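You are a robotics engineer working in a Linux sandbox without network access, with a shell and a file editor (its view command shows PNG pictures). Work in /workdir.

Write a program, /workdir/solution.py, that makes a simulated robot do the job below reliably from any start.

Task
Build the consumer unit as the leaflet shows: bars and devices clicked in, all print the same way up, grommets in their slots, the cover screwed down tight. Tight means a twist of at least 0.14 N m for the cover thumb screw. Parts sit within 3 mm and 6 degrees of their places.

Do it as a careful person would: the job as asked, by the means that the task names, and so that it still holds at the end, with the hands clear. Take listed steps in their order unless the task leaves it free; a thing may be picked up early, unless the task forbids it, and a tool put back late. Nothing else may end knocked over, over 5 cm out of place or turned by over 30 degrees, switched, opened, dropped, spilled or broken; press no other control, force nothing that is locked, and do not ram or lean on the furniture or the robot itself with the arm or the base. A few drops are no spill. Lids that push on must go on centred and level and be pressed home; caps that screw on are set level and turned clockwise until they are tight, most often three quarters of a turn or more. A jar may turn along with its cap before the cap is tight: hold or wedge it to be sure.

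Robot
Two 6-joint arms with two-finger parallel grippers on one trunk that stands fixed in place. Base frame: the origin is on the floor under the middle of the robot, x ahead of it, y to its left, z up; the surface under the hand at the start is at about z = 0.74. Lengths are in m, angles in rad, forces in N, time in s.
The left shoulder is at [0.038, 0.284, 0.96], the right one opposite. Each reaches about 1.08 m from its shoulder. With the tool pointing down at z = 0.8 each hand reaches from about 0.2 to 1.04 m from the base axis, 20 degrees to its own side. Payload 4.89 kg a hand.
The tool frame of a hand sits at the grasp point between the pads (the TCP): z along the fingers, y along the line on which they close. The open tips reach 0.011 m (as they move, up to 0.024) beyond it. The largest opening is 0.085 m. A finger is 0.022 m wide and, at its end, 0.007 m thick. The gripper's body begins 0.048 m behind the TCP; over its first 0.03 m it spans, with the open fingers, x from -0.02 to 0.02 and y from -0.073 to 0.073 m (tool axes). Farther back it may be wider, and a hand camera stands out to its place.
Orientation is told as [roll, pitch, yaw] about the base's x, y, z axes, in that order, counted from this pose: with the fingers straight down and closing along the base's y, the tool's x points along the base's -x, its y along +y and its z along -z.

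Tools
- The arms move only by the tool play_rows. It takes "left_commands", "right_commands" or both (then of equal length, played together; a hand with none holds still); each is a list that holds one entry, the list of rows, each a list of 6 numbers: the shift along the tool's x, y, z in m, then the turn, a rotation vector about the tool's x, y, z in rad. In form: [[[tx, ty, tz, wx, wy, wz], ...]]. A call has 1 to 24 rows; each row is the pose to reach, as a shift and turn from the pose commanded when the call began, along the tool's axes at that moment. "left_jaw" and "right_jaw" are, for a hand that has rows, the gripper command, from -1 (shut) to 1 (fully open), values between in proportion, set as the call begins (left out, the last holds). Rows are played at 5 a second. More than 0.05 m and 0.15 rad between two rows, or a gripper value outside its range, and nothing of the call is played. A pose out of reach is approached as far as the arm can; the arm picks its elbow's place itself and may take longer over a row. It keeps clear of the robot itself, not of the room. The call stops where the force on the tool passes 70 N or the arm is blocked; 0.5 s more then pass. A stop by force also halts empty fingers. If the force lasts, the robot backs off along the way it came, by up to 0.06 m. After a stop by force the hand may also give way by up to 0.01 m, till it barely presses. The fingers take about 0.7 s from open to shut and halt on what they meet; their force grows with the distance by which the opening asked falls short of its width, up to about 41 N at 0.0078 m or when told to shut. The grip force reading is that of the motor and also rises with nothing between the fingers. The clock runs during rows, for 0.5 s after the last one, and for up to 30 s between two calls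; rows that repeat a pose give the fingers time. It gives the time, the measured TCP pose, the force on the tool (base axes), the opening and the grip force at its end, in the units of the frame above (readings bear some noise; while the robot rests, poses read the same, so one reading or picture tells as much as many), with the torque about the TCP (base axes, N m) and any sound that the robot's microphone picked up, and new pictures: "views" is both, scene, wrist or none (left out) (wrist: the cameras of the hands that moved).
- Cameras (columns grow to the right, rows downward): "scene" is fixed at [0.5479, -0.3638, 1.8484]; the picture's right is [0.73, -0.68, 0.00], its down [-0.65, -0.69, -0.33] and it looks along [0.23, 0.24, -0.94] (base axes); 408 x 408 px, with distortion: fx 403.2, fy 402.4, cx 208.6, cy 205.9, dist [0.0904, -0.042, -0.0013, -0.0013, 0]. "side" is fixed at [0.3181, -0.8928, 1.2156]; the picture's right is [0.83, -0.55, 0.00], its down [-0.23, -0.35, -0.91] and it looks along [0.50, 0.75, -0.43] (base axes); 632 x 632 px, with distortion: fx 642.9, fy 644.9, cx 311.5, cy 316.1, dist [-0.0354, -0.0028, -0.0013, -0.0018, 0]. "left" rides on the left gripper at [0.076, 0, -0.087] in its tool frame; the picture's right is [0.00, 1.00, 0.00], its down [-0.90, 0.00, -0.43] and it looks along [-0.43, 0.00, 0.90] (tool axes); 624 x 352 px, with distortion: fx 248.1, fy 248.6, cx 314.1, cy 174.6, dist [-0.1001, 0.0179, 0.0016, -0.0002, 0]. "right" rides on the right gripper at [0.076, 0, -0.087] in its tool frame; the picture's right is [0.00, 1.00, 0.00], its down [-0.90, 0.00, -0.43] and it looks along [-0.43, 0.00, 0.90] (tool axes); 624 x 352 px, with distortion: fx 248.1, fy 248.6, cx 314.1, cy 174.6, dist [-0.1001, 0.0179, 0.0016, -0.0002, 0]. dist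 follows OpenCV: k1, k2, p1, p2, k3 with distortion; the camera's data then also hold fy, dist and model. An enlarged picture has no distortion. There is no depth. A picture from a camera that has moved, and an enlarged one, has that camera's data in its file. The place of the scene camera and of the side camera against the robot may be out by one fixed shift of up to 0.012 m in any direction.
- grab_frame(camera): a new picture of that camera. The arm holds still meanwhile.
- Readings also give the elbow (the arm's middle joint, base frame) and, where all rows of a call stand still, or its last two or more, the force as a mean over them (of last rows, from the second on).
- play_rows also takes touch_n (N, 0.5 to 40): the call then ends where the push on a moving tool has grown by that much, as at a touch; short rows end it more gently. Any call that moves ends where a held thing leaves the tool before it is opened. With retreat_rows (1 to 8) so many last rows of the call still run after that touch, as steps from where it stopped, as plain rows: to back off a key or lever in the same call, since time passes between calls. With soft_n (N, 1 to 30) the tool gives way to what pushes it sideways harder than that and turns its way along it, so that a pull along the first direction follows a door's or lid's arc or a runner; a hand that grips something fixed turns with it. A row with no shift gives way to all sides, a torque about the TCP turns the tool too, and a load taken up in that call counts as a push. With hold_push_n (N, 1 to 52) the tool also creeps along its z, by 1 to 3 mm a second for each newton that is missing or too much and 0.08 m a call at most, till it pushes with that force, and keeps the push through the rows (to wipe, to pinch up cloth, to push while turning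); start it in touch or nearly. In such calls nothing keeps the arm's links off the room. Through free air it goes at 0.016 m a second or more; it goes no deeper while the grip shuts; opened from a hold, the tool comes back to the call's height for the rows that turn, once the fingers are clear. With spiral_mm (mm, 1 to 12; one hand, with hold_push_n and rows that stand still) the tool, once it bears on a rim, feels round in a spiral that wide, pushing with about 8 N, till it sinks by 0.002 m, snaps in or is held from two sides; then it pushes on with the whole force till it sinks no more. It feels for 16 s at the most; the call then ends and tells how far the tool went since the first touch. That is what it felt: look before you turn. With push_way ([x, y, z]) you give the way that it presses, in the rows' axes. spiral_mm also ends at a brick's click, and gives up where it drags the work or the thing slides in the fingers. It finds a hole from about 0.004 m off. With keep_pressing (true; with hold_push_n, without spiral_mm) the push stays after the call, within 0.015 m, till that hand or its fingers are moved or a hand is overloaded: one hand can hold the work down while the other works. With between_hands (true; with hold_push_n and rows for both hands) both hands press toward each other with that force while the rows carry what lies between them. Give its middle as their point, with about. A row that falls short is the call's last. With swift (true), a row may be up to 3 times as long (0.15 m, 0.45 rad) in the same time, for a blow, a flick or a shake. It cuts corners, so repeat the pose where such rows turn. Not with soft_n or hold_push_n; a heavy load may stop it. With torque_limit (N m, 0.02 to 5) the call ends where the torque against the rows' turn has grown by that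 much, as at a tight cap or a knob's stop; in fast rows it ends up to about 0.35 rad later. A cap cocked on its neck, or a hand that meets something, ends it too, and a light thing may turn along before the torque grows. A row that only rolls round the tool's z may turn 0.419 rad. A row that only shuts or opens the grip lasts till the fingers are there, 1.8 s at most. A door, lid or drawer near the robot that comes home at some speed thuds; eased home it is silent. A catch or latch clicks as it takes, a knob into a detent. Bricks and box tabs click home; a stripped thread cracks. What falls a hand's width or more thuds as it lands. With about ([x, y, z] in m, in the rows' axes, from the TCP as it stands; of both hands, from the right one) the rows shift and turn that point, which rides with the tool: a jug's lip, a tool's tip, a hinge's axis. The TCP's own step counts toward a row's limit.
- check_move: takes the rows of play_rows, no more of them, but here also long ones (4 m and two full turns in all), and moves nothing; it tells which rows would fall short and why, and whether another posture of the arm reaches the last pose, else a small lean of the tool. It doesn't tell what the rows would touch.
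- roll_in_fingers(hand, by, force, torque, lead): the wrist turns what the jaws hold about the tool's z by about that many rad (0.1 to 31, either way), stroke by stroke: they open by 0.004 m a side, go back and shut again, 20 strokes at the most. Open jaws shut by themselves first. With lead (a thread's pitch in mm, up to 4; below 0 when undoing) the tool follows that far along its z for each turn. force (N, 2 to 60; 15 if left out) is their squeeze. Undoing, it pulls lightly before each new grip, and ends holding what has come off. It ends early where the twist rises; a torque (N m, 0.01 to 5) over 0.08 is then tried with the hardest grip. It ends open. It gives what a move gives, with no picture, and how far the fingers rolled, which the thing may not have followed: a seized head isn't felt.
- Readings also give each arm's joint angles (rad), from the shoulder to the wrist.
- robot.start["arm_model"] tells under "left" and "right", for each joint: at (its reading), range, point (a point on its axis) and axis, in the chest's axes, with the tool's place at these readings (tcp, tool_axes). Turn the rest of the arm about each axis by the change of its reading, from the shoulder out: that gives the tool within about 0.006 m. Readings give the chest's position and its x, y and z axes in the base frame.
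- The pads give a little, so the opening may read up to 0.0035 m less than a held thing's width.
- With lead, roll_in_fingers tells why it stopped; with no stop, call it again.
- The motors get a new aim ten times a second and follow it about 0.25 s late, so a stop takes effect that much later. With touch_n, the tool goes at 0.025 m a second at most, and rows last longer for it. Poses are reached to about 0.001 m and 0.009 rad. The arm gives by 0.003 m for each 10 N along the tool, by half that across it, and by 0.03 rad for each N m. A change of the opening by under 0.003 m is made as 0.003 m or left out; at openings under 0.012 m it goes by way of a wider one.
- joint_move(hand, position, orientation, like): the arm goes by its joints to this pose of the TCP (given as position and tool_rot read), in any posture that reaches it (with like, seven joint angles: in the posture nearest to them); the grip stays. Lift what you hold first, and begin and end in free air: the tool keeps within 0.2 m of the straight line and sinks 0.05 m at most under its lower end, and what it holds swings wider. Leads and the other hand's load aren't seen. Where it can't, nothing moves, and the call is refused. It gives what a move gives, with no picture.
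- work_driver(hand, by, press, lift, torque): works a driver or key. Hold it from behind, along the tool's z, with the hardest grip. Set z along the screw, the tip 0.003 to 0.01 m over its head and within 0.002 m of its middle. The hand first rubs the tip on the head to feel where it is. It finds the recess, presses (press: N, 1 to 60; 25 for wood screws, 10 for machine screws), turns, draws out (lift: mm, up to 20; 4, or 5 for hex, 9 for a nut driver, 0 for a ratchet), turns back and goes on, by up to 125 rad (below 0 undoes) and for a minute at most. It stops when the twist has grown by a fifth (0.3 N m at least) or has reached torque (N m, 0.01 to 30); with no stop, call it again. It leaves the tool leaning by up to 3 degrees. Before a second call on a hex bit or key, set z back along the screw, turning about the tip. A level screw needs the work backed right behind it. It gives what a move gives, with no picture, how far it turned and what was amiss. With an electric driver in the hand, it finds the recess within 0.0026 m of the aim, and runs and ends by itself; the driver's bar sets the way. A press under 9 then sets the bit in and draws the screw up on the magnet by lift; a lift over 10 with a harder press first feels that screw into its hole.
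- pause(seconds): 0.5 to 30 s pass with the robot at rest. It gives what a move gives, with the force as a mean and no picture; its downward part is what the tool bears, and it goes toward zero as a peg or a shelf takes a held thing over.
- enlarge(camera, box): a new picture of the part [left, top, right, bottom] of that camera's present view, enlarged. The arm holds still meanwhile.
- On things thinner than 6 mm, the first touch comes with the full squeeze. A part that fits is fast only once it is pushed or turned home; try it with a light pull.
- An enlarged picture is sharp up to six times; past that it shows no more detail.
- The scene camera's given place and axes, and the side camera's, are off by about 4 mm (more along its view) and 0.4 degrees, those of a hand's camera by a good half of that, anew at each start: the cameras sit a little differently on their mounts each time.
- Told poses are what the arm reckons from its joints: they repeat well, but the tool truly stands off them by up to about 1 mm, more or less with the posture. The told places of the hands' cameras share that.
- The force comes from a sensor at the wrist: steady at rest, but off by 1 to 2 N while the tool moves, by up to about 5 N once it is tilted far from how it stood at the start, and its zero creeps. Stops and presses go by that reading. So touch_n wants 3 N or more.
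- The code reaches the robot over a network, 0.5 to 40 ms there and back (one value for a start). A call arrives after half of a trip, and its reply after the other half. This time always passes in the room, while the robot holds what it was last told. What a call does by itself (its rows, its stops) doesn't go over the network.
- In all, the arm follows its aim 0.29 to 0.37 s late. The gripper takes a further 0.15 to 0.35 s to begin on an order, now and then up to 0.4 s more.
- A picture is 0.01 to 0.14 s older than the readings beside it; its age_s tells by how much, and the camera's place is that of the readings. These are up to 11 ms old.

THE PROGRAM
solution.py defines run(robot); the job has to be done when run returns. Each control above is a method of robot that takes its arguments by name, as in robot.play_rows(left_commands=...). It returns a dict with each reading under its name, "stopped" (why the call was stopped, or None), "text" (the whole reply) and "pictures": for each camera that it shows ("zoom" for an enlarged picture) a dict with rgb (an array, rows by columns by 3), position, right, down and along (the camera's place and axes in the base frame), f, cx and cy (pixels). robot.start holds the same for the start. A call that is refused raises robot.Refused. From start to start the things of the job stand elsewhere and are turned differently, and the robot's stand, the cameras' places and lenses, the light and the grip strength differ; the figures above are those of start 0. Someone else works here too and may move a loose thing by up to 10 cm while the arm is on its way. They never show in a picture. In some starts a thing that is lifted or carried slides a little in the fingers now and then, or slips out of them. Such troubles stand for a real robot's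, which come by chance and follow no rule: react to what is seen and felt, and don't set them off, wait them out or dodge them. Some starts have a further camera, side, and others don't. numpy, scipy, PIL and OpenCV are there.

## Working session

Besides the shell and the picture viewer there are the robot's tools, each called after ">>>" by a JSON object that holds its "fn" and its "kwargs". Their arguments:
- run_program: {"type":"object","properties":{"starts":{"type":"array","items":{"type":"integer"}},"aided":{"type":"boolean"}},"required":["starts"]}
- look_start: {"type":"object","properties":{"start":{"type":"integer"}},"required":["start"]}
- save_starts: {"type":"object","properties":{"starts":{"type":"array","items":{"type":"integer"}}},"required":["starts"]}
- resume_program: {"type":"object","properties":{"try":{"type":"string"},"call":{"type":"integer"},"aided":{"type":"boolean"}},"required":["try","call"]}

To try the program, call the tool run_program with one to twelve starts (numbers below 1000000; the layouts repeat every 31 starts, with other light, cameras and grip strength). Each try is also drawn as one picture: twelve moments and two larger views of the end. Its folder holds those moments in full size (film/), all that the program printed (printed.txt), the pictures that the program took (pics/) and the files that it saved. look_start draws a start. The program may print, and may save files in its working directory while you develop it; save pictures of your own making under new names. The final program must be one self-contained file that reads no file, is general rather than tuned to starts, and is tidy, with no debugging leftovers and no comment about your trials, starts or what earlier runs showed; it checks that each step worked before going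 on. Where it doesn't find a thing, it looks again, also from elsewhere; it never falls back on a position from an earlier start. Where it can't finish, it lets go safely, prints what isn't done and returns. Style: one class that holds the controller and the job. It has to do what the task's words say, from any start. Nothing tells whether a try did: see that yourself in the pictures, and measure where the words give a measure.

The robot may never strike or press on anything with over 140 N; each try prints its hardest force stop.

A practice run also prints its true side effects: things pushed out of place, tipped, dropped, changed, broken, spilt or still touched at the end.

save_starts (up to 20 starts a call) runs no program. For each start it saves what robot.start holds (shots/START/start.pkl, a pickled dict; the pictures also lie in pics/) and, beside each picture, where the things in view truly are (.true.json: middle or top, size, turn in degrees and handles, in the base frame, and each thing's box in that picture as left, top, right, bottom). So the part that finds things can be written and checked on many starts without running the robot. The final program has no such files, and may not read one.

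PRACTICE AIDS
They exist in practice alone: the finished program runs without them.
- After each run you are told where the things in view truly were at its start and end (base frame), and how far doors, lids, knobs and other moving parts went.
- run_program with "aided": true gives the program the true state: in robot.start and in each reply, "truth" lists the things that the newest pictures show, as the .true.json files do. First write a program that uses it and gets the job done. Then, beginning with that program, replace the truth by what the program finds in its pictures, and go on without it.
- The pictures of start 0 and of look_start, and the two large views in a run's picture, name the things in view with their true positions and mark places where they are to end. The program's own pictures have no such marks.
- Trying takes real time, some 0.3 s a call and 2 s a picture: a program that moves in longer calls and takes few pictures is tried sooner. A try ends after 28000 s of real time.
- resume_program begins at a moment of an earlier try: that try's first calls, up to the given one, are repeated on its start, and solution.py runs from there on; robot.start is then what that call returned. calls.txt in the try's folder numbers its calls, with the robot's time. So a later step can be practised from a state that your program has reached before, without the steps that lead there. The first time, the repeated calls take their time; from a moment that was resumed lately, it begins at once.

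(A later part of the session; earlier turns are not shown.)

```bash
cd /workdir && cat src/h_job.py
```

```text
# ---------------------------------------------------------------- the job

SURVEY = {"left": [(0.66, 0.56), (0.66, 0.3), (0.66, 0.05), (0.86, 0.05), (0.86, 0.3), (0.86, 0.54), (0.98, 0.4)],
          "right": [(0.65, -0.45), (0.65, -0.2), (0.84, -0.05), (0.84, -0.27), (0.84, -0.48),
                    (0.98, -0.44), (0.98, -0.22)]}
PARK = {hand: pose((0.42, SIDE[hand] * 0.55, 1.03), POINT_DOWN) for hand in HANDS}
WIDE_BOX = [104, 0, 524, 236]
FIXTURES = ("leaflet", "case", "stand")
IN_FINGERS = np.array([2 * MM, 0.7 * MM, 2 * MM, 0.01, 0.05, 0.01])
NEAR_CAMERA = (np.eye(3), np.array([6 * MM, 6 * MM, 1.5 * MM, 0.004, 0.004, 0.05]))
IN_HOLE = (np.eye(3), np.array([0.3 * MM, 0.3 * MM, 4 * MM, 0.01, 0.01, 0.01]))
LEAD_INS = {"cover": 0.04, "grommet": 0.033, "screw": 0.016}
NUDGES = ((0, 0), (0, 0), (1, 0), (-1, 0), (0, 1), (0, -1), (2, 0), (-2, 0), (0, 2), (0, -2))
GROMMET_DROP, THREAD_LENGTH = 0.013, 0.005
PITCH, TIGHT = 0.8, 0.2
UPRIGHT_REACH = 0.897


def nearest_hand(place):
    return min(HANDS, key=lambda hand: np.linalg.norm((place - arm_base(hand))[:2]))


def middle(part):
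    return carried(part.frame, part.kind.model.centre)


def within_case(frame, points, spare=0.0):
    """Whether any of the points lies within the outline that the case has in this pose."""
    halves = KINDS["case"].model.corners[-1, :2] + spare
    return (np.abs(carried(inverse(frame), points)[..., :2]) < halves).all(axis=-1).any()


def upright(hand, place):
    """The pose of a hand that points straight down at a place, with its wrist in the middle of its range."""
    away = place - arm_base(hand)
    return pose(place, turn("z", np.degrees(np.arctan2(away[1], away[0]))) @ POINT_DOWN)


class Assembler:
    """Drives both arms, keeps track of every part, and works through the leaflet.

    A step that does not go as expected raises RuntimeError; the job then looks again and tries anew.
    """

    def __init__(self, robot):
        self.robot = robot
        self.lenses = {hand: robot.start["pictures"][hand] for hand in HANDS}
        self.mounts = {hand: np.eye(4) for hand in HANDS}
        self.wood = dict.fromkeys(HANDS, 110.0)
        self.parts, self.lost, self.shunned, self.seated = [], [], [], frozenset()
        self.bench, self.bare, self.held, self.surveys = None, None, None, 0
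        self.snapped, self.rechecked, self.unsure = False, False, True
        self.read(robot.start)

    # ------------------------------------------------------------ moving

    def read(self, reply):
        self.tools = {hand: pose(reply[hand + "_position"],
                                 Rotation.from_euler("xyz", reply[hand + "_tool_rot"]).as_matrix() @ POINT_DOWN)
                      for hand in HANDS}
        self.widths = {hand: reply[hand + "_width"] for hand in HANDS}
        heard = str(reply.get("heard"))
        self.snapped = "snap" in heard or self.snapped and "pop" not in heard
        if self.held:
            hand, part = self.held.hand, self.held.part
            part.frame = self.tools[hand] @ inverse(self.held.grip)
            if abs(self.widths[hand] - self.held.width) > 2.5 * MM or "left the tool" in str(reply["stopped"]):
                raise RuntimeError(f"the {part.name} slipped in the fingers")
        return reply

    def follow(self, hand, path, opening=None, **limits):
        """Play tool poses, one to a row. Returns why the arm stopped early, or None."""
        aim = self.tools[hand]
        if opening is not None:
            limits[hand + "_jaw"] = float(np.clip(2 * opening / OPEN - 1, -1, 1))
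        for first in range(0, len(path), 24):
            rows = [step_of(inverse(aim) @ tool).tolist() for tool in path[first:first + 24]]
            stopped = self.read(self.robot.play_rows(**{hand + "_commands": [rows]}, **limits))["stopped"]
            if stopped:
                return stopped
            aim = path[first + len(rows) - 1]
        return None

    def line(self, hand, target, stride=0.04, **limits):
        """Move straight to a pose."""
        step = step_of(inverse(self.tools[hand]) @ target)
        count = int(max(np.linalg.norm(step[:3]) / stride, np.linalg.norm(step[3:]) / 0.12)) + 1
        path = [self.tools[hand] @ pose_of(step * (row + 1) / count) for row in range(count)]
        return self.follow(hand, path + [target], **limits)

    def align(self, hand, target, **limits):
        """Move straight over a pose, at the present height."""
        self.line(hand, pose((*target[:2, 3], self.tools[hand][2, 3]), target[:3, :3]), **limits)

    def feel(self, hand, target, stride=0.005):
        """Move straight to a pose, but only as far as a touch. Returns the distance that is left."""
        for _ in range(3):
            before = self.tools[hand]
            if not self.line(hand, target, stride, touch_n=4) or gap(before, self.tools[hand])[0] < 1.5 * MM:
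                break
        return gap(self.tools[hand], target)[0]

    def set_jaws(self, hand, opening):
        self.follow(hand, [self.tools[hand]], opening)

    def push_down(self, hand, force, step=0, **limits):
        """Bear down with a force, in one place or along a level step."""
        tool = self.tools[hand]
        path = [shifted(tool, share * step) for share in np.linspace(0, 1, 5 + int(np.linalg.norm(step) / (4 * MM)))]
        return self.follow(hand, path, hold_push_n=force, push_way=(tool[:3, :3].T @ -UP).tolist(), **limits)

    def rise(self, hand):
        """Go straight up, if the hand is down among the things on the table."""
        if self.tools[hand][2, 3] < TABLE + LIFT + 0.025:
            self.line(hand, shifted(self.tools[hand], LIFT * UP), 0.02)

    def travel(self, hand, target, opening=None):
        """Swing one hand through free air to a pose, with the other one out of the way."""
        for other in HANDS:
            if other != hand and gap(self.tools[other], PARK[other])[0] > 0.05:
                self.swing(other, PARK[other])
        self.swing(hand, target, opening)

    def swing(self, hand, target, opening=None):
        path = swing_route(hand, self.tools[hand], target, self.widths[hand], terrain(self.others()))
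        self.run_route(hand, path, opening)

    def carry(self, target):
        """Lift the held part and take the tool to a pose, or as near over it as the things there allow."""
        hand, part = self.held.hand, self.held.part
        model, land = part.kind.model, terrain(self.others(part))
        load = carried(inverse(self.held.grip), np.vstack([model.edges[::2, :3], model.faces.points[::4]]))
        path = carry_route(hand, self.tools[hand], target, self.widths[hand], load, land, self.bench)
        self.line(hand, path[0], 0.02)
        self.run_route(hand, path[1:])

    def run_route(self, hand, path, opening=None):
        stopped = self.follow(hand, path + path[-1:], opening)
        distance, angle = gap(self.tools[hand], path[-1])
        if stopped or distance > 0.015 or angle > 0.1:
            raise RuntimeError(f"the {hand} arm did not get through: {stopped or 'it fell short'}")

    # ------------------------------------------------------------ seeing

    def named(self, name):
        return [part for part in self.parts if part.name == name]

    def found(self, name):
        """The parts of this name, of which there has to be one."""
        if not self.named(name):
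            raise RuntimeError(f"the {name} is not found")
        return self.named(name)

    @property
    def case(self):
        return self.found("case")[0]

    def others(self, left_out=None):
        return outlines([part for part in self.parts if part is not left_out])

    def missing(self, name):
        return KINDS[name].count - len(self.named(name)) - sum(SEATS[index][0] == name for index in self.seated)

    def measured(self):
        """The things whose models are true enough to measure by."""
        return [part for part in self.parts if part.name != "leaflet"]

    def kind_of(self, name):
        return unit_kind(self.seated) if name == "case" else KINDS[name]

    def add(self, name, frame):
        self.parts.append(Record(name=name, kind=self.kind_of(name), frame=frame, shunned=self.shunned))

    def forget(self, part):
        self.parts = [other for other in self.parts if other is not part]

    def look(self, hand, points=None):
        """An undistorted picture from a hand's camera, enlarged on these points."""
        box, lens = WIDE_BOX, self.lenses[hand]
        if points is not None:
            camera = Record(pose=self.tools[hand] @ CAMERA, focal=lens["f"], centre=(lens["cx"], lens["cy"]))
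            pixels, size = project(camera, points)[0], np.array(lens["rgb"].shape[1::-1])
            low = np.clip(pixels.min(axis=0) - 30, 0, size - 100)
            box = np.r_[low, np.clip(pixels.max(axis=0) + 30, low + 100, size)].astype(int).tolist()
        picture = self.robot.enlarge(camera=hand, box=box)["pictures"]["zoom"]
        axes = Rotation.from_matrix(np.column_stack([picture[key] for key in ("right", "down", "along")])).as_matrix()
        told, image = pose(picture["position"], axes), cv2.GaussianBlur(picture["rgb"].astype(np.float32), (0, 0), 0.7)
        labels, wood = colour_labels(image, self.wood[hand])
        return Record(hand=hand, image=image, labels=labels, wood=wood, told=told, pose=told @ self.mounts[hand],
                      focal=picture["f"], centre=np.array([picture["cx"], picture["cy"]]),
                      blinds=[(hand_outline(round(self.widths[hand] / MM)), told @ inverse(CAMERA))])

    def look_from(self, hand, eye, target):
        self.travel(hand, viewpoint(hand, eye, target, self.tools[hand]), OPEN)
        return self.look(hand)

    def survey(self):
        """Look over the whole table, each time from other places; keep what is still there and find the rest."""
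        views, aside = [], turn("z", 140 * self.surveys) @ [-0.06 if self.surveys else -0.02, 0, 0]
        for hand in HANDS:
            views += [self.look_from(hand, np.array([*spot, TABLE + 0.37]) + aside, np.array([*spot, TABLE]))
                      for spot in SURVEY[hand]]
            self.wood[hand] = np.median([view.wood for view in views if view.hand == hand])
        fresh, self.surveys = self.bench is None, self.surveys + 1
        if fresh:
            self.bench = bench_map(views)
        for part in [part for part in self.measured() if self.confirm(part, views) < 0.6]:
            self.forget(part)
            self.lost.append(part)
        for name in filter(self.missing, KINDS):
            for frame in find(self.kind_of(name), self.missing(name), views, self.others(), self.bench):
                self.add(name, frame)
            if fresh and name == "leaflet":
                self.bench[terrain(self.others())[::3, ::3, -1] > TABLE + 0.01] = 0
            if fresh and name in ("isolator", "blank", "screw"):
                calibrate(self.measured(), views, self.mounts, (4, 3, 2, 1.5, 1))
                for part in self.parts if name != "screw" else ():
                    self.confirm(part, views)
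        self.lost = [part for part in self.lost if part.name not in FIXTURES and not self.hunt(part, views)]
        self.bare = bare_map(views, self.others(), self.bench)

    def hunt(self, lost, views):
        """Look closely about the place where a part was last seen, unless it is found for sure. True if it is found."""
        name, around = lost.name, np.array([*middle(lost)[:2], TABLE + 0.02])
        doubtful = None
        if not self.missing(name):
            score, doubtful = min(((self.confirm(part, views), part) for part in self.named(name)), key=score_of)
            if score > 0.6 - 0.08 * (name == "screw"):
                return True
            self.forget(doubtful)
        eyes = [around + turn("z", 90 * side + 35 * self.surveys) @ [0.09, 0, 0.22 + lost.kind.model.radius]
                for side in range(4)]
        views = [self.look_from(nearest_hand(around), eye, around) for eye in eyes]
        found = [settle(doubtful.kind, doubtful.frame, views, self.others())] if doubtful else []
        for width in (0.04, 0.08, 0.14):
            found.append(search(name, around, width, views, self.others()))
            score, frame = max(found, key=score_of)
            if score > 0.62:
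                break
        if score > 0.48 or doubtful:
            self.add(name, frame if score > 0.48 else doubtful.frame)
        return not self.missing(name) or score > 0.48

    def confirm(self, part, views, trust=0.02):
        """Fit a resting part's pose anew. Returns how well the pictures bear it out."""
        score, frame = settle(part.kind, part.frame, views, self.others(part), trust=trust)
        if score > 0.42:
            part.frame = frame
        return score

    def measure_case(self, view):
        """The pose of the case as this picture shows it, with its height as the camera has it."""
        case = self.case
        model, things = case.kind.model, self.others(case)
        fitted = []
        for jump in ((0, 0), (7, 0), (-7, 0), (0, 7), (0, -7)):
            frame = fit(model, shifted(case.frame, case.frame[:3, :2] @ jump * MM), [view], things, NEAR_CAMERA)
            support, count = edge_support(model, frame, [view], things)
            fitted.append((support if count > 30 else 0.6, frame))
            if fitted[0][0] >= 0.6:
                break
        support, frame = max(fitted, key=score_of)
        if support < 0.5:
            raise RuntimeError("the case is not where it was")
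        case.frame = level(frame)
        return frame

    def measure_held(self, view):
        """Fit how the part sits in the fingers; it may have slid down, or prove to be the other way round."""
        part, tool = self.held.part, self.tools[self.held.hand]
        model, things = part.kind.model, self.others(part)
        frames = [fit(model, shifted(part.frame, -slide * UP), [view], things, (tool[:3, :3], IN_FINGERS))
                  for slide in (0, 5 * MM)]
        frames += [frame @ HALF_TURN for frame in frames if part.kind.handed]
        best = np.argmax([belief(model, frame, [view], things) - 0.04 * index for index, frame in enumerate(frames)])
        part.frame, self.held.grip = frames[best], inverse(frames[best]) @ tool
        if best > 1:
            raise RuntimeError(f"the {part.name} is the other way round")

    # ------------------------------------------------------------ handling

    def grasp(self, move):
        """Shut the fingers on a part as planned. False if it lies otherwise than was thought."""
        hand, part = move.hand, move.part
        twin, planned = inverse(part.frame) @ move.start, move.start @ move.grip
        self.travel(hand, shifted(planned, LIFT * UP), move.width + PLAY)
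        corners = carried(part.frame, part.kind.model.corners)
        for height in (np.clip(corners[:, 2].max() + 0.035 - planned[2, 3], 0.02, LIFT), 0.0):
            if self.confirm(part, [self.look(hand, corners)], 0.02 if height else 0.3) < 0.42:
< truncated lines 290-347 >
...feel(hand, shifted(target, -3 * MM * UP), 2 * MM)
            if part.name == "screw" and self.tools[hand][2, 3] > target[2, 3] + 3.5 * MM:
                self.push_down(hand, 6, spiral_mm=3)
            if self.tools[hand][2, 3] < target[2, 3] + 3.5 * MM:
                return
            self.line(hand, shifted(target, near * UP + aside), 0.01)
        self.shunned.append(target)
        raise RuntimeError(f"the {part.name} does not go into its seat")

    def push_home(self, hand, kind):
        """Push down, ever harder if the part has to click, and ease off again."""
        for force in (20, 30, 38, 45) if kind.snaps else (8,):
            if kind.snaps and self.snapped or self.push_down(hand, force):
                break
        self.push_down(hand, 2)

    def touch(self, part, spot, step=0):
        """Set shut fingers on a spot of a part's top, so that they can go on by a step. Returns the hand."""
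        hand, target = poke(part, spot, terrain(self.others(part)), step)
        self.travel(hand, shifted(target, LIFT * UP), 0.0)
        self.line(hand, shifted(target, 0.025 * UP), 0.02)
        self.feel(hand, shifted(target, -0.02 * UP), 3 * MM)
        return hand

    def press(self, part):
        """Press a part that stands in its seat home. Returns the hand that did it."""
        hand = self.touch(part, carried(part.frame, np.array(part.kind.top) * MM))
        self.push_home(hand, part.kind)
        self.line(hand, shifted(self.tools[hand], LIFT * UP), 0.015)
        self.set_jaws(hand, OPEN)
        return hand

    def draw_out(self, part):
        """Draw a part that cannot be gripped into the open, under the finger tips."""
        step = way_out(part, terrain(self.others(part)), self.bench)
        points = carried(part.frame, part.kind.model.faces.points)
        spot = points[(points[:, 2] - 0.5 * np.linalg.norm((points - points.mean(axis=0))[:, :2], axis=1)).argmax()]
        hand = self.touch(part, spot, step)
        self.push_down(hand, 3, step)
        part.frame = shifted(part.frame, step)
        self.rise(hand)

    def misfit(self, hand, part, seat):
        """How far, and by what angle, a part stands off its seat in the case."""
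        case, model = self.case, part.kind.model
        around = model.corners + np.sign(model.corners - model.centre) * [0.03, 0.03, 0]
        view = self.look(hand, carried(part.frame, around))
        place = self.measure_case(view) @ seat
        fitted = [settle(part.kind, start, [view], self.others(part), ANY_WAY) for start in (part.frame, place)]
        score, frame = max(fitted, key=score_of)
        if score < 0.35:
            raise RuntimeError(f"the {part.name} is not seen in its seat")
        part.frame = case.frame @ seat @ inverse(place) @ frame
        return gap(place @ pose(model.centre), frame @ pose(model.centre))

    def seat_near(self, part, index):
        """The seat, turned to the twin that is nearest to the part's pose; None if the part does not stand in it."""
        local, centre = inverse(self.case.frame) @ part.frame, part.kind.model.centre
        seat = min(SEATS[index][1] @ part.kind.twins, key=lambda twin: gap(twin, local)[1])
        offset = np.abs(carried(local, centre) - carried(seat, centre))
        return seat if gap(seat, local)[1] < 0.3 and (offset < np.array([6, 6, 16]) * MM).all() else None

    def mark_seated(self, part, index):
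        self.seated |= {index}
        self.forget(part)
        self.case.kind = self.kind_of("case")
        self.snapped = self.rechecked = False
        self.shunned.clear()

    def check_seat(self, hand, part, index, seat):
        """See that a part is home in its seat, and press it home if it is not."""
        for attempt in range(3):
            distance, angle = self.misfit(hand, part, seat)
            slack = 3 if part.name == "screw" else 2 if self.snapped else 0 if part.kind.snaps else 1
            if distance < 2.5 * MM * slack and angle < 0.08 * slack:
                return self.mark_seated(part, index)
            if attempt == 2 or self.seat_near(part, index) is None:
                raise RuntimeError(f"the {part.name} is not home in its seat")
            hand = self.press(part)

    def seat_part(self, move, index):
        """Put the held part into its seat in the case."""
        self.snapped = self.rechecked = False
        self.lower_into(inverse(self.case.frame) @ move.goal @ move.twin)
        if not move.short:
            self.push_home(move.hand, move.part.kind)
        self.release(move.hand)
        self.check_seat(move.hand, move.part, index, SEATS[index][1] @ move.twin)

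    def roll(self, hand, angle):
        """Turn a screw clockwise in the fingers. True if it got tight."""
        reply = self.read(self.robot.roll_in_fingers(hand=hand, by=angle, torque=TIGHT, lead=PITCH))
        return "rose to the torque" in str(reply["stopped"])

    # ------------------------------------------------------------ the leaflet's steps

    def move_to_seat(self, part, seat, things):
        """The first move of a part towards its seat, clear of these things; a grommet may be let go short of it."""
        land, goal = terrain(things), self.case.frame @ seat
        goals = [(goal, 0)] + [(shifted(goal, GROMMET_DROP * UP), 5)] * (part.name == "grommet")
        move = plan(part, goals, land, lambda: table_stops(part.kind, land, self.bare))
        if move:
            move.short = move.goal is not goal
        return move

    def move_aside(self, parts, places):
        """A move that takes the first of these parts that can be taken well clear of the case in some poses."""
        taken = terrain([(KINDS["case"].model, place) for place in places])[::3, ::3, 0] > TABLE + 2 * MM
        bare = self.bare & (cv2.dilate(taken.astype(np.uint8), np.ones((41, 41))) == 0)
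        for part in parts:
            land = terrain(self.others(part))
            stops = table_stops(part.kind, land, bare)
            far = np.linalg.norm(stops[:, :2, 3] - middle(part)[:2], axis=1) > 0.06
            move = plan(part, [], land, lambda: stops[far])
            if move:
                return move
        return None

    def neighbours(self, part, within):
        """The loose parts near this one, the nearest first."""
        def distance(other):
            return np.linalg.norm((middle(other) - middle(part))[:2])

        return sorted((other for other in self.parts if other is not part and other.name not in FIXTURES
                       and distance(other) < within), key=distance)

    def carry_out(self, move, index=None):
        if self.grasp(move):
            self.held = move
            if move.final:
                self.seat_part(move, index)
            else:
                self.set_down(move.goal @ move.twin)

    def take_stock(self, index):
        """See that no part is missing, or look again a few times. True when the work can begin."""
        for name in filter(self.missing, KINDS):
            if self.surveys < 4:
                raise RuntimeError(f"a {name} is not found")
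        return True

    def advance(self, index):
        """Make one move towards filling a seat. True once it is filled."""
        if index in self.seated:
            return True
        (name, seat), case = SEATS[index], self.case
        for part in self.found(name):
            if self.seat_near(part, index) is not None and not self.rechecked:
                self.rechecked = True
                self.check_seat(self.press(part), part, index, self.seat_near(part, index))
                return True
        strays = [part for part in self.neighbours(case, 0.2) if within_case(case.frame, middle(part))]
        wanted = [part for part in strays if part.name == name] or self.named(name)
        moves = (self.move_to_seat(part, seat, self.others(part)) for part in wanted)
        move = (self.move_aside([part for part in strays if part.name != name], [case.frame])
                or min(filter(None, moves), key=lambda entry: entry.cost, default=None))
        fixtures = outlines(part for part in self.parts if part.name in FIXTURES)
        if not move and self.move_to_seat(wanted[0], seat, fixtures):
            move = self.move_aside(self.neighbours(wanted[0], 0.17), [level(wanted[0].frame)])
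        if not move:
            self.draw_out((strays or wanted)[0])
            raise RuntimeError(f"there was no way to take the {name}")
        self.carry_out(move, index)
        return index in self.seated

    def draw_case_near(self, index):
        """Slide the case towards where an upright hand reaches each of its posts. True once it is there."""
        case = self.case
        posts = carried(case.frame, np.array([(x, y, 0) for x, y in POSTS]) * MM)

        def reach(shift):
            return max(np.linalg.norm((place - arm_base(nearest_hand(place)))[:2]) for place in posts + shift)

        def in_the_way(shift):
            sweep = np.outer([0.25, 0.5, 0.75, 1], shift)
            return [part for part in self.parts if part is not case and within_case(
                case.frame, carried(part.frame, part.kind.model.edges[::4, :3])[:, None] - sweep,
                0.06 if part.name == "screw" else 0.006)]

        def effort(shift):
            return np.linalg.norm(shift) + sum(9 if part.name in FIXTURES else 0.03 + part.kind.model.radius
                                               for part in in_the_way(shift))

        if reach(np.zeros(3)) < UPRIGHT_REACH:
            return True
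        shifts = [0.01 * np.array([x, y, 0]) for x in range(-16, 1) for y in range(-25, 26)]
        shift = min((shift for shift in shifts if reach(shift) < UPRIGHT_REACH - 0.008), key=effort)
        move = self.move_aside([part for part in in_the_way(shift) if part.name not in FIXTURES],
                               [shifted(case.frame, share * shift) for share in (0, 0.6, 1.2)])
        if move:
            self.carry_out(move)
        else:
            self.slide_case(case, shift)
        return False

    def slide_case(self, case, shift):
        """Take the case by a wall, as nearly on the line of the pull as can be, and slide it."""
        grips, empty = grip_table("case"), Record(name="case", kind=KINDS["case"], shunned=self.shunned)
        seats = [SEATS[index] for index in self.seated]
        land = terrain(self.others(case) + [(KINDS[name].model, case.frame @ seat) for name, seat in seats])
        costs = grip_costs(empty, [case.frame], land)[0][0] + grip_costs(empty, [shifted(case.frame, shift)])[0][0]
        lever = np.cross((case.frame @ grips.tools)[:, :3, 3] - case.frame[:3, 3], unit(shift))[:, 2]
        h, g = np.unravel_index((costs + grips.weakness + (lever / 0.025) ** 2).argmin(), costs.shape)
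        move = Record(part=case, hand=HANDS[h], start=case.frame, grip=grips.tools[g], width=grips.widths[g])
        if self.grasp(move):
            self.line(move.hand, shifted(self.tools[move.hand], shift), 0.005)
            case.frame = level(self.tools[move.hand] @ inverse(move.grip))
            self.release(move.hand)
            self.measure_case(self.look(move.hand))

    def tighten(self, index):
        """Turn a screw that stands in its post till it is down and tight. True if it is."""
        case, seat, model = self.case, SEATS[index][1], KINDS["screw"].model
        hand, tight = nearest_hand((case.frame @ seat)[:3, 3]), False
        self.travel(hand, upright(hand, (case.frame @ seat)[:3, 3] + 0.065 * UP), 0.02 + PLAY)
        for _ in range(8):
            view = self.look(hand)
            place = shifted(self.measure_case(view) @ seat, -THREAD_LENGTH * UP)
            things = [(unit_kind(self.seated - {index}).model, case.frame)]
            frame = fit(model, shifted(place, THREAD_LENGTH / 2 * UP), [view], things, IN_HOLE)
            proud = np.clip(frame[2, 3] - place[2, 3], 0, THREAD_LENGTH)
            if tight and proud < 2.5 * MM:
                break
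            target = upright(hand, place[:3, 3] + (proud + 4 * MM + tip_reach(0.02)) * UP)
            self.align(hand, target, opening=0.02 + PLAY)
            if self.feel(hand, target) > 2.5 * MM:
                raise RuntimeError("the fingers met something on their way to the screw")
            tight = self.roll(hand, 6 * np.pi)
            self.line(hand, shifted(self.tools[hand], 0.03 * UP), 0.015)
        else:
            raise RuntimeError("the screw does not get tight")
        self.line(hand, shifted(self.tools[hand], 0.06 * UP))
        return True

    def put_back(self):
        """Set what is still between the fingers down on the free spot that is easiest to reach."""
        move, self.held = self.held, None
        hand, part = move.hand, move.part
        self.set_jaws(hand, 0.0)
        if self.widths[hand] < 4 * MM:
            return
        self.held, move.width = move, self.widths[hand]
        land = terrain(self.others(part))
        frames = np.vstack([table_stops(part.kind, land, self.bare), move.start[None]])
        frames = (frames[:, None] @ part.kind.twins).reshape(-1, 4, 4)
        costs = posture_costs(hand, frames @ move.grip, np.full(len(frames), move.width), land, [])
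        self.set_down(frames[costs.argmin()] if costs.min() < np.inf else move.start)

    def recover(self):
        """Get both hands empty and clear."""
        for _ in range(3):
            try:
                if self.held:
                    self.put_back()
            except RuntimeError as trouble:
                print(f"Trying again: {trouble}.")
        self.held = None
        for hand in HANDS:
            self.set_jaws(hand, self.widths[hand] + PLAY)
            self.rise(hand)

    def persist(self, step, index):
        """Repeat a step till it is done, and look again after each trouble. False if it cannot be done."""
        for _ in range(20):
            try:
                if self.unsure:
                    self.recover()
                    self.survey()
                    self.unsure = False
                if step(index):
                    return True
            except (RuntimeError, self.robot.Refused) as trouble:
                print(f"Looking again: {trouble}.")
                self.unsure = True
        return False

    def withdraw(self, index):
        self.recover()
        for hand in HANDS:
            self.swing(hand, PARK[hand])
        return True

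    def build(self):
        for index, (name, _) in enumerate(SEATS):
            before = [self.take_stock] if index == 0 else [self.draw_case_near] if name == "cover" else []
            steps = before + [self.advance] + [self.tighten] * (name == "screw")
            if not all(self.persist(step, index) for step in steps):
                print(f"Not done: the {name} and all that follows it.")
                break
        self.unsure = False
        self.persist(self.withdraw, None)


def run(robot):
    Assembler(robot).build()
```

```bash
cd /workdir && sed -n 280,350p src/h_job.py
```

```text
    # ------------------------------------------------------------ handling

    def grasp(self, move):
        """Shut the fingers on a part as planned. False if it lies otherwise than was thought."""
        hand, part = move.hand, move.part
        twin, planned = inverse(part.frame) @ move.start, move.start @ move.grip
        self.travel(hand, shifted(planned, LIFT * UP), move.width + PLAY)
        corners = carried(part.frame, part.kind.model.corners)
        for height in (np.clip(corners[:, 2].max() + 0.035 - planned[2, 3], 0.02, LIFT), 0.0):
            if self.confirm(part, [self.look(hand, corners)], 0.02 if height else 0.3) < 0.42:
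                self.shunned.append(planned)
                raise RuntimeError(f"the {part.name} is not where it was")
            distance, angle = gap(part.frame @ twin, move.start)
            if distance > 5 * MM or angle > 0.15:
                self.shunned.append(planned)
                self.rise(hand)
                return False
            target = shifted(part.frame @ twin @ move.grip, height * UP)
            self.align(hand, target)
            if self.feel(hand, target) > 2.5 * MM:
                self.shunned.append(planned)
                raise RuntimeError(f"the fingers met something on their way to the {part.name}")
        self.set_jaws(hand, 0.0)
        if abs(self.widths[hand] - move.width) > 2 * MM:
            self.shunned.append(planned)
            raise RuntimeError(f"the fingers did not get hold of the {part.name}")
        return True

    def release(self, hand):
        self.held = None
        self.set_jaws(hand, self.widths[hand] + PLAY)
        self.line(hand, shifted(self.tools[hand], LIFT * UP), 0.015)

    def set_down(self, frame):
        """Put the held part on the table."""
        hand, part = self.held.hand, self.held.part
        self.carry(frame @ self.held.grip)
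        self.measure_held(self.look(hand, carried(part.frame, part.kind.model.corners)))
        target = frame @ self.held.grip
        self.align(hand, target)
        if self.feel(hand, shifted(target, 5 * MM * UP)) < 2.5 * MM:
            self.feel(hand, shifted(target, -1.5 * MM * UP), 2 * MM)
        self.release(hand)
        part.frame = frame

    def aim(self, seat):
        """Measure the held part and its seat in one picture. Returns the tool pose that brings them together."""
        hand, part, case = self.held.hand, self.held.part, self.case
        around = carried(case.frame @ seat, np.array(list(product((-0.05, 0.05), (-0.05, 0.05), (0, 0.03)))))
        view = self.look(hand, np.vstack([carried(part.frame, part.kind.model.corners), around]))
        self.measure_held(view)
        frame = self.measure_case(view)
        return pose((frame @ seat)[:3, 3], (case.frame @ seat)[:3, :3]) @ self.held.grip

    def lower_into(self, seat):
        """Bring the held part over its seat and lower it till it rests in it."""
        hand, part, case = self.held.hand, self.held.part, self.case
        aside, near = case.frame[:3, 0] * MM * (part.name in dict(WAYS)), LEAD_INS.get(part.name, 0.012)
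        self.carry(shifted(case.frame @ seat @ self.held.grip, max(near + 0.02, 0.07 - seat[2, 3]) * UP))
        target = self.aim(seat)
        self.align(hand, shifted(target, 2 * aside))
        if self.feel(hand, shifted(target, near * UP + 2 * aside)) > 2.5 * MM:
            self.shunned.append(target)
            raise RuntimeError(f"the {part.name} met something over its seat")
        for nudge in NUDGES:
            target = shifted(self.aim(seat), 0.2 * aside + case.frame[:3, :2] @ nudge * MM)
            self.feel(hand, shifted(target, near * UP), 2 * MM)
            self.feel(hand, shifted(target, -3 * MM * UP), 2 * MM)
            if part.name == "screw" and self.tools[hand][2, 3] > target[2, 3] + 3.5 * MM:
                self.push_down(hand, 6, spiral_mm=3)
            if self.tools[hand][2, 3] < target[2, 3] + 3.5 * MM:
```

```bash
cd /workdir && cat src/e_finding.py src/f_search.py
```

```text
# ---------------------------------------------------------------- finding things

LABELS = ("wood", "light", "shade", "white", "grey", "dark", "red", "yellow", "blue", "green")
CHROMA = [("red", 0.62, 0.04), ("yellow", 0.17, 0.55), ("yellow", 0.0, 0.3),
          ("blue", -0.18, -0.4), ("green", -0.33, 0.42)]
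LIKES = {
    "wood": {"wood": 1, "light": 1, "shade": 0},
    "light": {"light": 1, "wood": -0.2, "yellow": 0.5},
    "white": {"white": 1, "grey": 0.5, "dark": -0.5, "shade": -0.5},
    "grey": {"white": 0.5, "grey": 1, "dark": 0.3, "shade": -0.5},
    "dark": {"grey": 0.3, "dark": 1, "shade": 0},
    "knurled": {"dark": 1, "grey": 0.8, "white": 0, "shade": 0.2},
    "neutral": {"white": 1, "grey": 1, "dark": 1, "shade": 0},
    "pale": {"white": 1, "grey": 1, "dark": 0.3, "shade": -0.3},
    "brass": {"yellow": 1, "light": 0.5, "shade": 0.5, "wood": 0, "red": 0.3, "dark": 0.3, "grey": 0, "white": 0},
    "yellow": {"yellow": 1, "white": 0, "light": -0.3, "dark": -0.5, "shade": -0.5},
    **{tone: {tone: 1, "dark": -0.5, "shade": -0.5, "white": -0.5} for tone in ("red", "blue", "green")}}
LIKENESS = np.array([[LIKES[tone].get(label, -1) for label in LABELS] for tone in TONES], np.float32)
CELL, CORNER, CELLS = 0.003, np.array([0.42, -0.84]), (300, 560)
ON_TABLE = (np.eye(3), np.array([0.01, 0.01, 1e-5, 1e-4, 1e-4, 0.2]))
ANY_WAY = (np.eye(3), np.array([0.006, 0.006, 0.006, 0.15, 0.15, 0.15]))


def colour_labels(image, usual_wood):
    """The colour of each pixel as an index into LABELS, judged against the table's wood; and the wood's brightness."""
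    red, green, blue = np.moveaxis(image, 2, 0)
    chroma = np.dstack([red - green, green - blue]) / (image.max(axis=2, keepdims=True) + 8)
    value, wood_chroma = image.mean(axis=2), np.array([0.22, 0.21])
    woody = (np.linalg.norm(chroma - wood_chroma, axis=2) < 0.09) & (value > 60)
    if woody.mean() > 0.15:
        wood_chroma, usual_wood = np.median(chroma[woody], axis=0), np.median(value[woody])
    names, *centres = zip(("wood", *wood_chroma), ("grey", *0.15 * wood_chroma), *CHROMA)
    nearest = np.argmin([((chroma - centre) ** 2).sum(axis=2) for centre in zip(*centres)], axis=0)
    wood, neutral = (nearest == 0).astype(np.float32), nearest == 1
    light = value * cv2.blur(wood, (81, 81)) > 1.12 * cv2.blur(value * wood, (81, 81))
    value /= usual_wood
    labels = np.array([LABELS.index(name) for name in names], np.uint8)[nearest]
    for name, where in (("light", (wood > 0) & light), ("shade", (wood > 0) & (value < 0.4)),
                        ("white", neutral & (value > 1.5)), ("dark", neutral & (value < 0.72) | (value < 0.12))):
        labels[where] = LABELS.index(name)
    return labels, usual_wood


def free_pixels(view, things):
    """1 where neither the hand nor one of the things shows."""
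    mask = np.ones(view.labels.shape, np.uint8)
    for model, frame in view.blinds + things:
        for s in model.solids:
            pixels, depth = project(view, carried(frame, s.points))
            if (depth > 0.005).sum() > 2:
                cv2.fillConvexPoly(mask, cv2.convexHull(pixels[depth > 0.005].round().astype(np.int32)), 0)
    return cv2.erode(mask, np.ones((5, 5))).astype(np.float32)


def grid_warp(view, height):
    """The mapping from the cells of the table's grid, at this height, to the pixels of a view."""
    lens = np.array([[view.focal, 0, view.centre[0]], [0, view.focal, view.centre[1]], [0, 0, 1]])
    return lens @ inverse(view.pose)[:3] @ [[CELL, 0, CORNER[0]], [0, CELL, CORNER[1]], [0, 0, height], [0, 0, 1]]


def tone_map(views, masks, tone, height):
    """Over the grid of the table: how well the views agree that there is this tone at this height."""
    total = np.zeros(CELLS[::-1] + (2,), np.float32)
    for view, mask in zip(views, masks):
        warp = grid_warp(view, height)
        ahead = np.add.outer(warp[2, 1] * np.arange(CELLS[1]), warp[2, 0] * np.arange(CELLS[0]) + warp[2, 2]) > 0
        total += ahead[..., None] * cv2.warpPerspective(np.dstack([LIKENESS[tone][view.labels] * mask, mask]), warp,
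                                                        CELLS, flags=cv2.INTER_LINEAR | cv2.WARP_INVERSE_MAP)
    return (total[..., 0] - 0.2) / (total[..., 1] + 0.3)


def cell_steps(offsets):
    """Level offsets as steps of the index into the flattened grid."""
    return np.round(offsets[..., :2] / CELL).astype(int) @ [1, CELLS[0]]


def bench_map(views):
    """The cells that belong to the table top, judged from the wood along its front."""
    wood = tone_map(views, [free_pixels(view, []) for view in views], TONES.index("wood"), TABLE) > 0.3
    wood = cv2.morphologyEx(wood.astype(np.uint8), cv2.MORPH_OPEN, np.ones((7, 7)))
    front = np.argmax(wood.sum(axis=0) > 0.4 * wood.sum(axis=0).max())
    rows = np.flatnonzero(wood[:, front:front + 50].any(axis=1))
    bench = np.zeros_like(wood)
    bench[rows[0]:rows[-1] + 1, front:-30] = 1
    return bench


def bare_map(views, things, bench):
    """The cells, well within the table top, on which the views show nothing but wood or known things."""
    strange = tone_map(views, [free_pixels(view, things) for view in views], TONES.index("wood"), TABLE + 8 * MM)
    strange = cv2.morphologyEx((strange < -0.7).astype(np.uint8), cv2.MORPH_OPEN, np.ones((2, 2)))
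    return (cv2.erode(bench, np.ones((21, 21))) > 0) & (cv2.dilate(strange, np.ones((7, 7))) == 0)


def template(model, rest):
    """Points on a resting part with their tones, the commonest tone, and points just outside its rim."""
    rng = np.random.default_rng(0)
    points, tones = carried(rest, model.faces.points), model.faces.tones
    upward, low = model.faces.normals @ rest[2, :3], points[:, 2] < TABLE + 0.09
    top = low & (upward > 0.3)
    top[top] = ~hidden(points[top] + 0.3 * MM * UP, 100 * UP, [(model, rest)])
    used = top | low & (np.abs(upward) < 0.3) & (points[:, 2] > TABLE + 0.02) & (rng.random(len(points)) < 0.3)
    names, counts = np.unique(tones[used], return_counts=True)
    shares = np.sqrt(counts) / np.sqrt(counts).sum()
    chosen = np.concatenate([rng.choice(np.flatnonzero(used & (tones == name)), int(70 * share) + 1)
                             for name, share in zip(names, shares)])
    rim = rng.choice(points[top], 3000) + 6 * MM * unit(rng.normal(size=(3000, 3)) * [1, 1, 0])
    rim = rim[KDTree(points[top, :2]).query(rim[:, :2])[0] > 4.5 * MM]
    rim = rim[~hidden(rim * [1, 1, 0], 100 * UP, [(model, rest)])][:40]
    return points[chosen], tones[chosen], names[counts.argmax()], rim


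def proposals(kind, views, things, bench):
    """Poses in which a part of this kind may rest on the table, with their scores, the likeliest first."""
    bench = cv2.dilate(bench, np.ones((5, 5)))
    masks = [free_pixels(view, things) * cv2.warpPerspective(bench, grid_warp(view, TABLE), view.labels.shape[::-1])
             for view in views]
    layer = lru_cache(maxsize=None)(lambda tone, level: tone_map(views, masks, tone, TABLE + 5 * MM * level))
    model, found = kind.model, []
    stride, tried, yaw_step = (4, 6000, 5) if model.radius > 0.1 else (1, 3000, 10)
    for rest, doubt in [(rest, 0.0) for rest in kind.rests] + [(rest, 0.12) for rest in kind.odd_rests]:
        rest = shifted(rest, -carried(rest, model.faces.points.mean(axis=0)) * [1, 1, 0])
        points, tones, main, rim = template(model, rest)
        levels, rim_levels = (np.round((each[:, 2] - TABLE) / (5 * MM)) for each in (points, rim))

        def match(places, yaws):
            cells, turns = cell_steps(places - CORNER)[:, None], turn("z", yaws[:, None])
            top = sum(layer(tone, level).take(cells + cell_steps(turns @ point), mode="clip")
                      for point, tone, level in zip(points, tones, levels))
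            beside = sum(layer(main, level).take(cells + cell_steps(turns @ point), mode="clip").clip(-0.5)
                         for point, level in zip(rim, rim_levels))
            return top / len(points) - 0.5 * beside / len(rim)

        span = int(1.6 * np.linalg.norm(points[:, :2], axis=1).mean() / CELL) | 1
        rough = np.mean([layer(main, level) for level in levels[tones == main]], axis=0)
        rough = cv2.blur(rough, (span, span)) - cv2.blur(rough, (4 * span + 1, 4 * span + 1))
        rough += 2 * (rough - cv2.dilate(rough, np.ones((span, span))))
        rough = np.where(bench > 0, rough, -9)[::stride, ::stride]
        likely = np.unravel_index(np.argsort(-rough, axis=None)[:tried], rough.shape)
        places, yaws = CORNER + CELL * stride * np.stack(likely[::-1], axis=1), np.arange(0, 360, yaw_step)
        scores = match(places, yaws)
        for rank in range(2 * kind.count + (8 if model.radius < 0.02 and not doubt else 2)):
            where, which = np.unravel_index(scores.argmax(), scores.shape)
            scores[np.linalg.norm(places - places[where], axis=1) < 0.8 * model.radius + 4 * MM * rank] = -9
            near = places[where] + CELL * np.array(list(product(range(-2 * stride, 2 * stride + 1), repeat=2)))
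            near_yaws = yaws[which] + yaw_step * np.linspace(-1, 1, 9)
            fine = match(near, near_yaws)
            where, which = np.unravel_index(fine.argmax(), fine.shape)
            found.append((fine.max() - doubt, doubt, pose((*near[where], 0), turn("z", near_yaws[which])) @ rest))
    return sorted(found, key=score_of, reverse=True)


def colour_support(model, frame, views, things):
    """How well the colours in the views agree with the model's visible faces, from -1 to 1."""
    faces, total, weight = model.faces, 0.0, 3.0
    points, normals = carried(frame, faces.points), faces.normals @ frame[:3, :3].T
    for view in views:
        eye = view.pose[:3, 3]
        pixels, depth = project(view, points)
        facing = (unit(eye - points) * normals).sum(axis=1)
        seen = in_frame(view, pixels, depth, 1) & (facing > 0.2)
        seen[seen] = ~hidden(points[seen], eye, [(model, frame)] + view.blinds + things)
        labels = view.labels[tuple(pixels[seen].round().astype(int).T[::-1])]
        total += facing[seen] @ LIKENESS[faces.tones[seen], labels]
        weight += facing[seen].sum()
    return total / weight


def belief(model, frame, views, things):
    """How well colours and edges bear a pose out: about 0.7 if it is right, under 0.45 if it is wrong."""
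    return 0.35 * colour_support(model, frame, views, things) + 0.65 * edge_support(model, frame, views, things)[0]


def showing(views, model, frame):
    """The views in which some of a model lies."""
    points = carried(frame, model.edges[::10, :3])
    return [view for view in views if in_frame(view, *project(view, points), 4).mean() > 0.2]


def overlap(model, frame, things):
    """The share of a model's surface that lies within other things."""
    points = carried(frame, model.faces.points[::4] - 1.5 * MM * model.faces.normals[::4])
    centre = carried(frame, model.centre)
    return sum(inside(other, carried(inverse(place), points)).any(axis=1).mean() for other, place in things
               if np.linalg.norm(carried(place, other.centre) - centre) < other.radius + model.radius)


def settle(kind, frame, views, things, freedom=ON_TABLE, jumps=(), trust=0.02):
    """Fit a pose, also from a jump aside and the other way round. Returns the best belief and its pose.

    The pose as given has a head start over the others, by the trust in it.
    """
    model, views = kind.model, showing(views, kind.model, frame)
    pivot = pose(carried(frame, model.faces.points.mean(axis=0)))
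    starts = [frame] + [shifted(frame, jump * MM * side * axis) for jump in jumps for side in (-1, 1)
                        for axis in frame[:3, :2].T]
    if model.radius < 0.04 and abs(frame[2, 2]) < 0.5 and freedom is ON_TABLE:
        starts += [pivot @ pose(rotation=turn("z", yaw)) @ inverse(pivot) @ frame
                   for yaw in ((60, 120, 180, 240, 300) if model.radius < 0.02 else (180,))]
    ways = [fit(model, start, views, things, freedom, (6, 4, 3, 2, 1.2)) for start in starts]
    ways += [way @ HALF_TURN for way in ways if kind.handed]
    return max(((belief(model, way, views, things) - trust * (way is not ways[0]), way) for way in ways), key=score_of)


def find(kind, count, views, things, bench):
    """The poses of up to count resting parts of one kind, apart from the known things."""
    fitted, found = [], []
    listed, large = proposals(kind, views, things, bench), kind.model.radius > 0.1
    for score, doubt, frame in listed[:6 * kind.count + 2]:
        if score > min(0.4, listed[0][0] - 0.3) and sum(score > 0.68 for score, _ in fitted) < 3 * count:
            score, frame = settle(kind, frame, views, things, jumps=[12] if large and kind.handed else [])
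            fitted.append((score - doubt, frame))
    for score, frame in sorted(fitted, key=score_of, reverse=True):
        others = things + [(kind.model, place) for place in found]
        if score > (0.3 if large else 0.48) and len(found) < count and overlap(kind.model, frame, others) < 0.03:
            found.append(frame)
    if 0 < len(found) < count:
        found += find(kind, count - len(found), views, things + [(kind.model, place) for place in found], bench)
    return found
# ---------------------------------------------------------------- finding a fallen part in any pose

SQUARE_TURNS = Rotation.create_group("O").as_matrix()
BEARINGS = unit(np.array([point for point in product(range(-3, 4), repeat=3) if np.abs(point).max() == 3]))
EDGE_WAYS = 8
SIFTING = ((4000, 5), (4000, 4), (3000, 3), (2000, 3), (1000, 2), (500, 2), (200, 1), (100, 1), (40, 1), (12, 0))


@lru_cache(maxsize=None)
def aspects(name):
    """How a part shows from each bearing: points and directions on its outline, points and tones on its faces."""
    model, rows = KINDS[name].model, []

    def drawn(weights):
        return np.searchsorted(weights.cumsum(), (np.arange(36) + 0.5) / 36 * weights.sum())

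    for eye in model.centre + (0.2 + model.radius) * BEARINGS:
        edges, faces, itself = model.edges, model.faces, [(model, np.eye(4))]
        rays = unit(eye - edges[:, :3])
        outline = (rays * edges[:, 6:9]).sum(axis=1) * (rays * edges[:, 9:12]).sum(axis=1) < 0
        sidelong = np.linalg.norm(np.cross(rays, edges[:, 3:6]), axis=1)
        edges = edges[drawn(outline * sidelong * ~hidden(edges[:, :3], eye, itself))]
        facing = (unit(eye - faces.points) * faces.normals).sum(axis=1).clip(0)
        seen = drawn(facing * ~hidden(faces.points, eye, itself))
        points = np.vstack([edges[:, :3], faces.points[seen]]) - model.centre
        rows.append((points.T, edges[:, 3:6].T, faces.tones[seen]))
    points, directions, tones = map(np.array, zip(*rows))
    return points.astype(np.float32), directions.astype(np.float32), tones


def clues(view, things):
    """What a view shows that the known things do not explain, at half its size: colours, and edges by direction."""
    image, labels = view.image[::2, ::2], view.labels[::2, ::2]
    pixels = 2 * np.dstack(np.meshgrid(*map(np.arange, labels.shape[::-1]))).reshape(-1, 2)
    rays = unit(np.c_[pixels - view.centre, np.full(len(pixels), view.focal)])
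    distances, tones = cast(view.pose[:3, 3], rays @ view.pose[:3, :3].T, things + view.blinds)
    distances = np.minimum(distances, (view.pose[2, 3] - TABLE) / (-rays @ view.pose[2, :3]).clip(0.01))
    depth, tones = (distances * rays[:, 2]).reshape(labels.shape).astype(np.float32), tones.reshape(labels.shape)
    known = (cv2.morphologyEx(tones.astype(np.uint8), cv2.MORPH_GRADIENT, np.ones((3, 3))) > 0) \
        | (np.abs(cv2.Laplacian(depth, -1)) > 0.7 * MM)
    free = 1 - cv2.dilate(known.astype(np.float32), np.ones((3, 3)))
    across, down = (cv2.Sobel(image, -1, *order) / 4 for order in ((1, 0), (0, 1)))
    slopes = np.array([np.linalg.norm(down * np.cos(angle) - across * np.sin(angle), axis=2)
                       for angle in np.arange(EDGE_WAYS) * np.pi / EDGE_WAYS])
    slopes = (slopes - 2 * np.roll(slopes, EDGE_WAYS // 2, axis=0)).clip(0)
    edges = free * np.tanh(slopes / (12 + 0.2 * image.mean(axis=2)))
    depth[[0, -1]] = depth[:, [0, -1]] = 0
    return Record(view=view, depth=depth, edges=edges.astype(np.float32),
                  colours=(LIKENESS[:, labels] - LIKENESS[tones, labels]) / 2)


def clue_scores(name, turns, places, clue, blur):
    """How well each of many poses (turn, place of the middle) of a part explains the clues of one view."""
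    points, directions, tones = aspects(name)
    view, (height, width), count = clue.view, clue.depth.shape, tones.shape[1]
    kernel = np.ones((2 * blur + 1,) * 2)
    edges = np.array([cv2.GaussianBlur(cv2.dilate(each, kernel), (0, 0), 0.5 + 0.7 * blur) for each in clue.edges])
    edges -= 0.7 * np.array([cv2.blur(each, (41, 41)) for each in edges])
    turns = (view.pose[:3, :3].T @ turns).astype(np.float32)
    places = carried(inverse(view.pose), places).astype(np.float32)
    bearing = (-(places[:, None] @ turns)[:, 0] @ BEARINGS.T.astype(np.float32)).argmax(axis=1)
    x, y, z = (turns @ points[bearing] + places[..., None]).swapaxes(0, 1)
    x, y = x / z.clip(0.01), y / z.clip(0.01)
    cells = ((y * view.focal + view.centre[1] + 1) / 2).astype(int).clip(0, height - 1) * width \
        + ((x * view.focal + view.centre[0] + 1) / 2).astype(int).clip(0, width - 1)
    shows = z < clue.depth.take(cells) + 3 * MM
    dx, dy, dz = (turns @ directions[bearing]).swapaxes(0, 1)
    angles = np.arctan2(dy - y[:, :count] * dz, dx - x[:, :count] * dz)
    ways = np.rint(angles * EDGE_WAYS / np.pi).astype(int) % EDGE_WAYS
    on_edges = edges.take(ways * clue.depth.size + cells[:, :count])
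    on_faces = clue.colours.take(tones[bearing] * clue.depth.size + cells[:, count:])
    return (shows * np.hstack([on_edges, 0.6 * on_faces])).mean(axis=1)


def search(name, around, width, views, things):
    """Look for a part in any pose about a place. Returns the best belief and its pose.

    Many guesses are dropped onto the known things; the best of them are varied and sifted, round after round.
    """
    kind, rng, land = KINDS[name], np.random.default_rng(), terrain(things)[..., 0]
    model, evidence = kind.model, [clues(view, things) for view in views]
    skin = rng.choice(model.edges[:, :3], 40) - model.centre

    def wobble(count, angle):
        return Rotation.from_rotvec(rng.normal(size=(count, 3)) * rng.uniform(0, angle, (count, 1))).as_matrix()

    def dropped(spots):
        count = len(spots)
        turns = wobble(count, 0.5) @ turn("z", rng.uniform(0, 360, (count, 1))) @ rng.choice(SQUARE_TURNS, count)
        points = skin @ turns.transpose(0, 2, 1) + spots[:, None] * [1, 1, 0]
        heights = np.sort(under(land, MM, points) - points[..., 2], axis=1)
        return turns, np.c_[spots[:, :2], heights[np.arange(count), -1 - rng.integers(0, 5, count)]]

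    def rated(axes, place):
        score, frame = settle(kind, pose(place - axes @ model.centre, axes), views, things, ANY_WAY)
        return score - 2 * overlap(model, frame, things), frame

    turns, places = dropped(around + width * rng.normal(size=(40000, 3)))
    for keep, blur in SIFTING:
        order = np.argsort(-sum(clue_scores(name, turns, places, clue, blur) for clue in evidence))
        axes = np.hstack([turns[order, :, 2], turns[order, :, 1] * (len(kind.twins) < 3)])
        niches = np.rint(np.hstack([places[order] / (8 * MM), 2 * axes]))
        best = order[np.sort(np.unique(niches, axis=0, return_index=True)[1])[:keep]]
        turns, places = turns[best], places[best]
        if blur:
            parents = (keep * rng.random(6000 + 5 * keep) ** 2).astype(int) % len(best)
            flips = np.where(rng.random((len(parents), 1, 1)) < 0.15, rng.choice(SQUARE_TURNS, len(parents)), np.eye(3))
            fresh = dropped(places[parents[:3 * keep]] + 8 * MM * rng.normal(size=(3 * keep, 3)))
            wobbles = wobble(len(parents), 3 * MM * blur / max(model.radius, 0.03))
            turns = np.vstack([turns, fresh[0], wobbles @ turns[parents] @ flips])
            places = np.vstack([places, fresh[1], places[parents] + blur * MM * rng.normal(size=(len(parents), 3))])
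    fitted = [rated(axes, place) for axes, place in zip(turns, places)]
    for varied in wobble(24, 0.2):
        frame = max(fitted, key=score_of)[1]
        fitted.append(rated(varied @ frame[:3, :3], carried(frame, model.centre) + 2 * MM * rng.normal(size=3)))
    return max(fitted, key=score_of)
```

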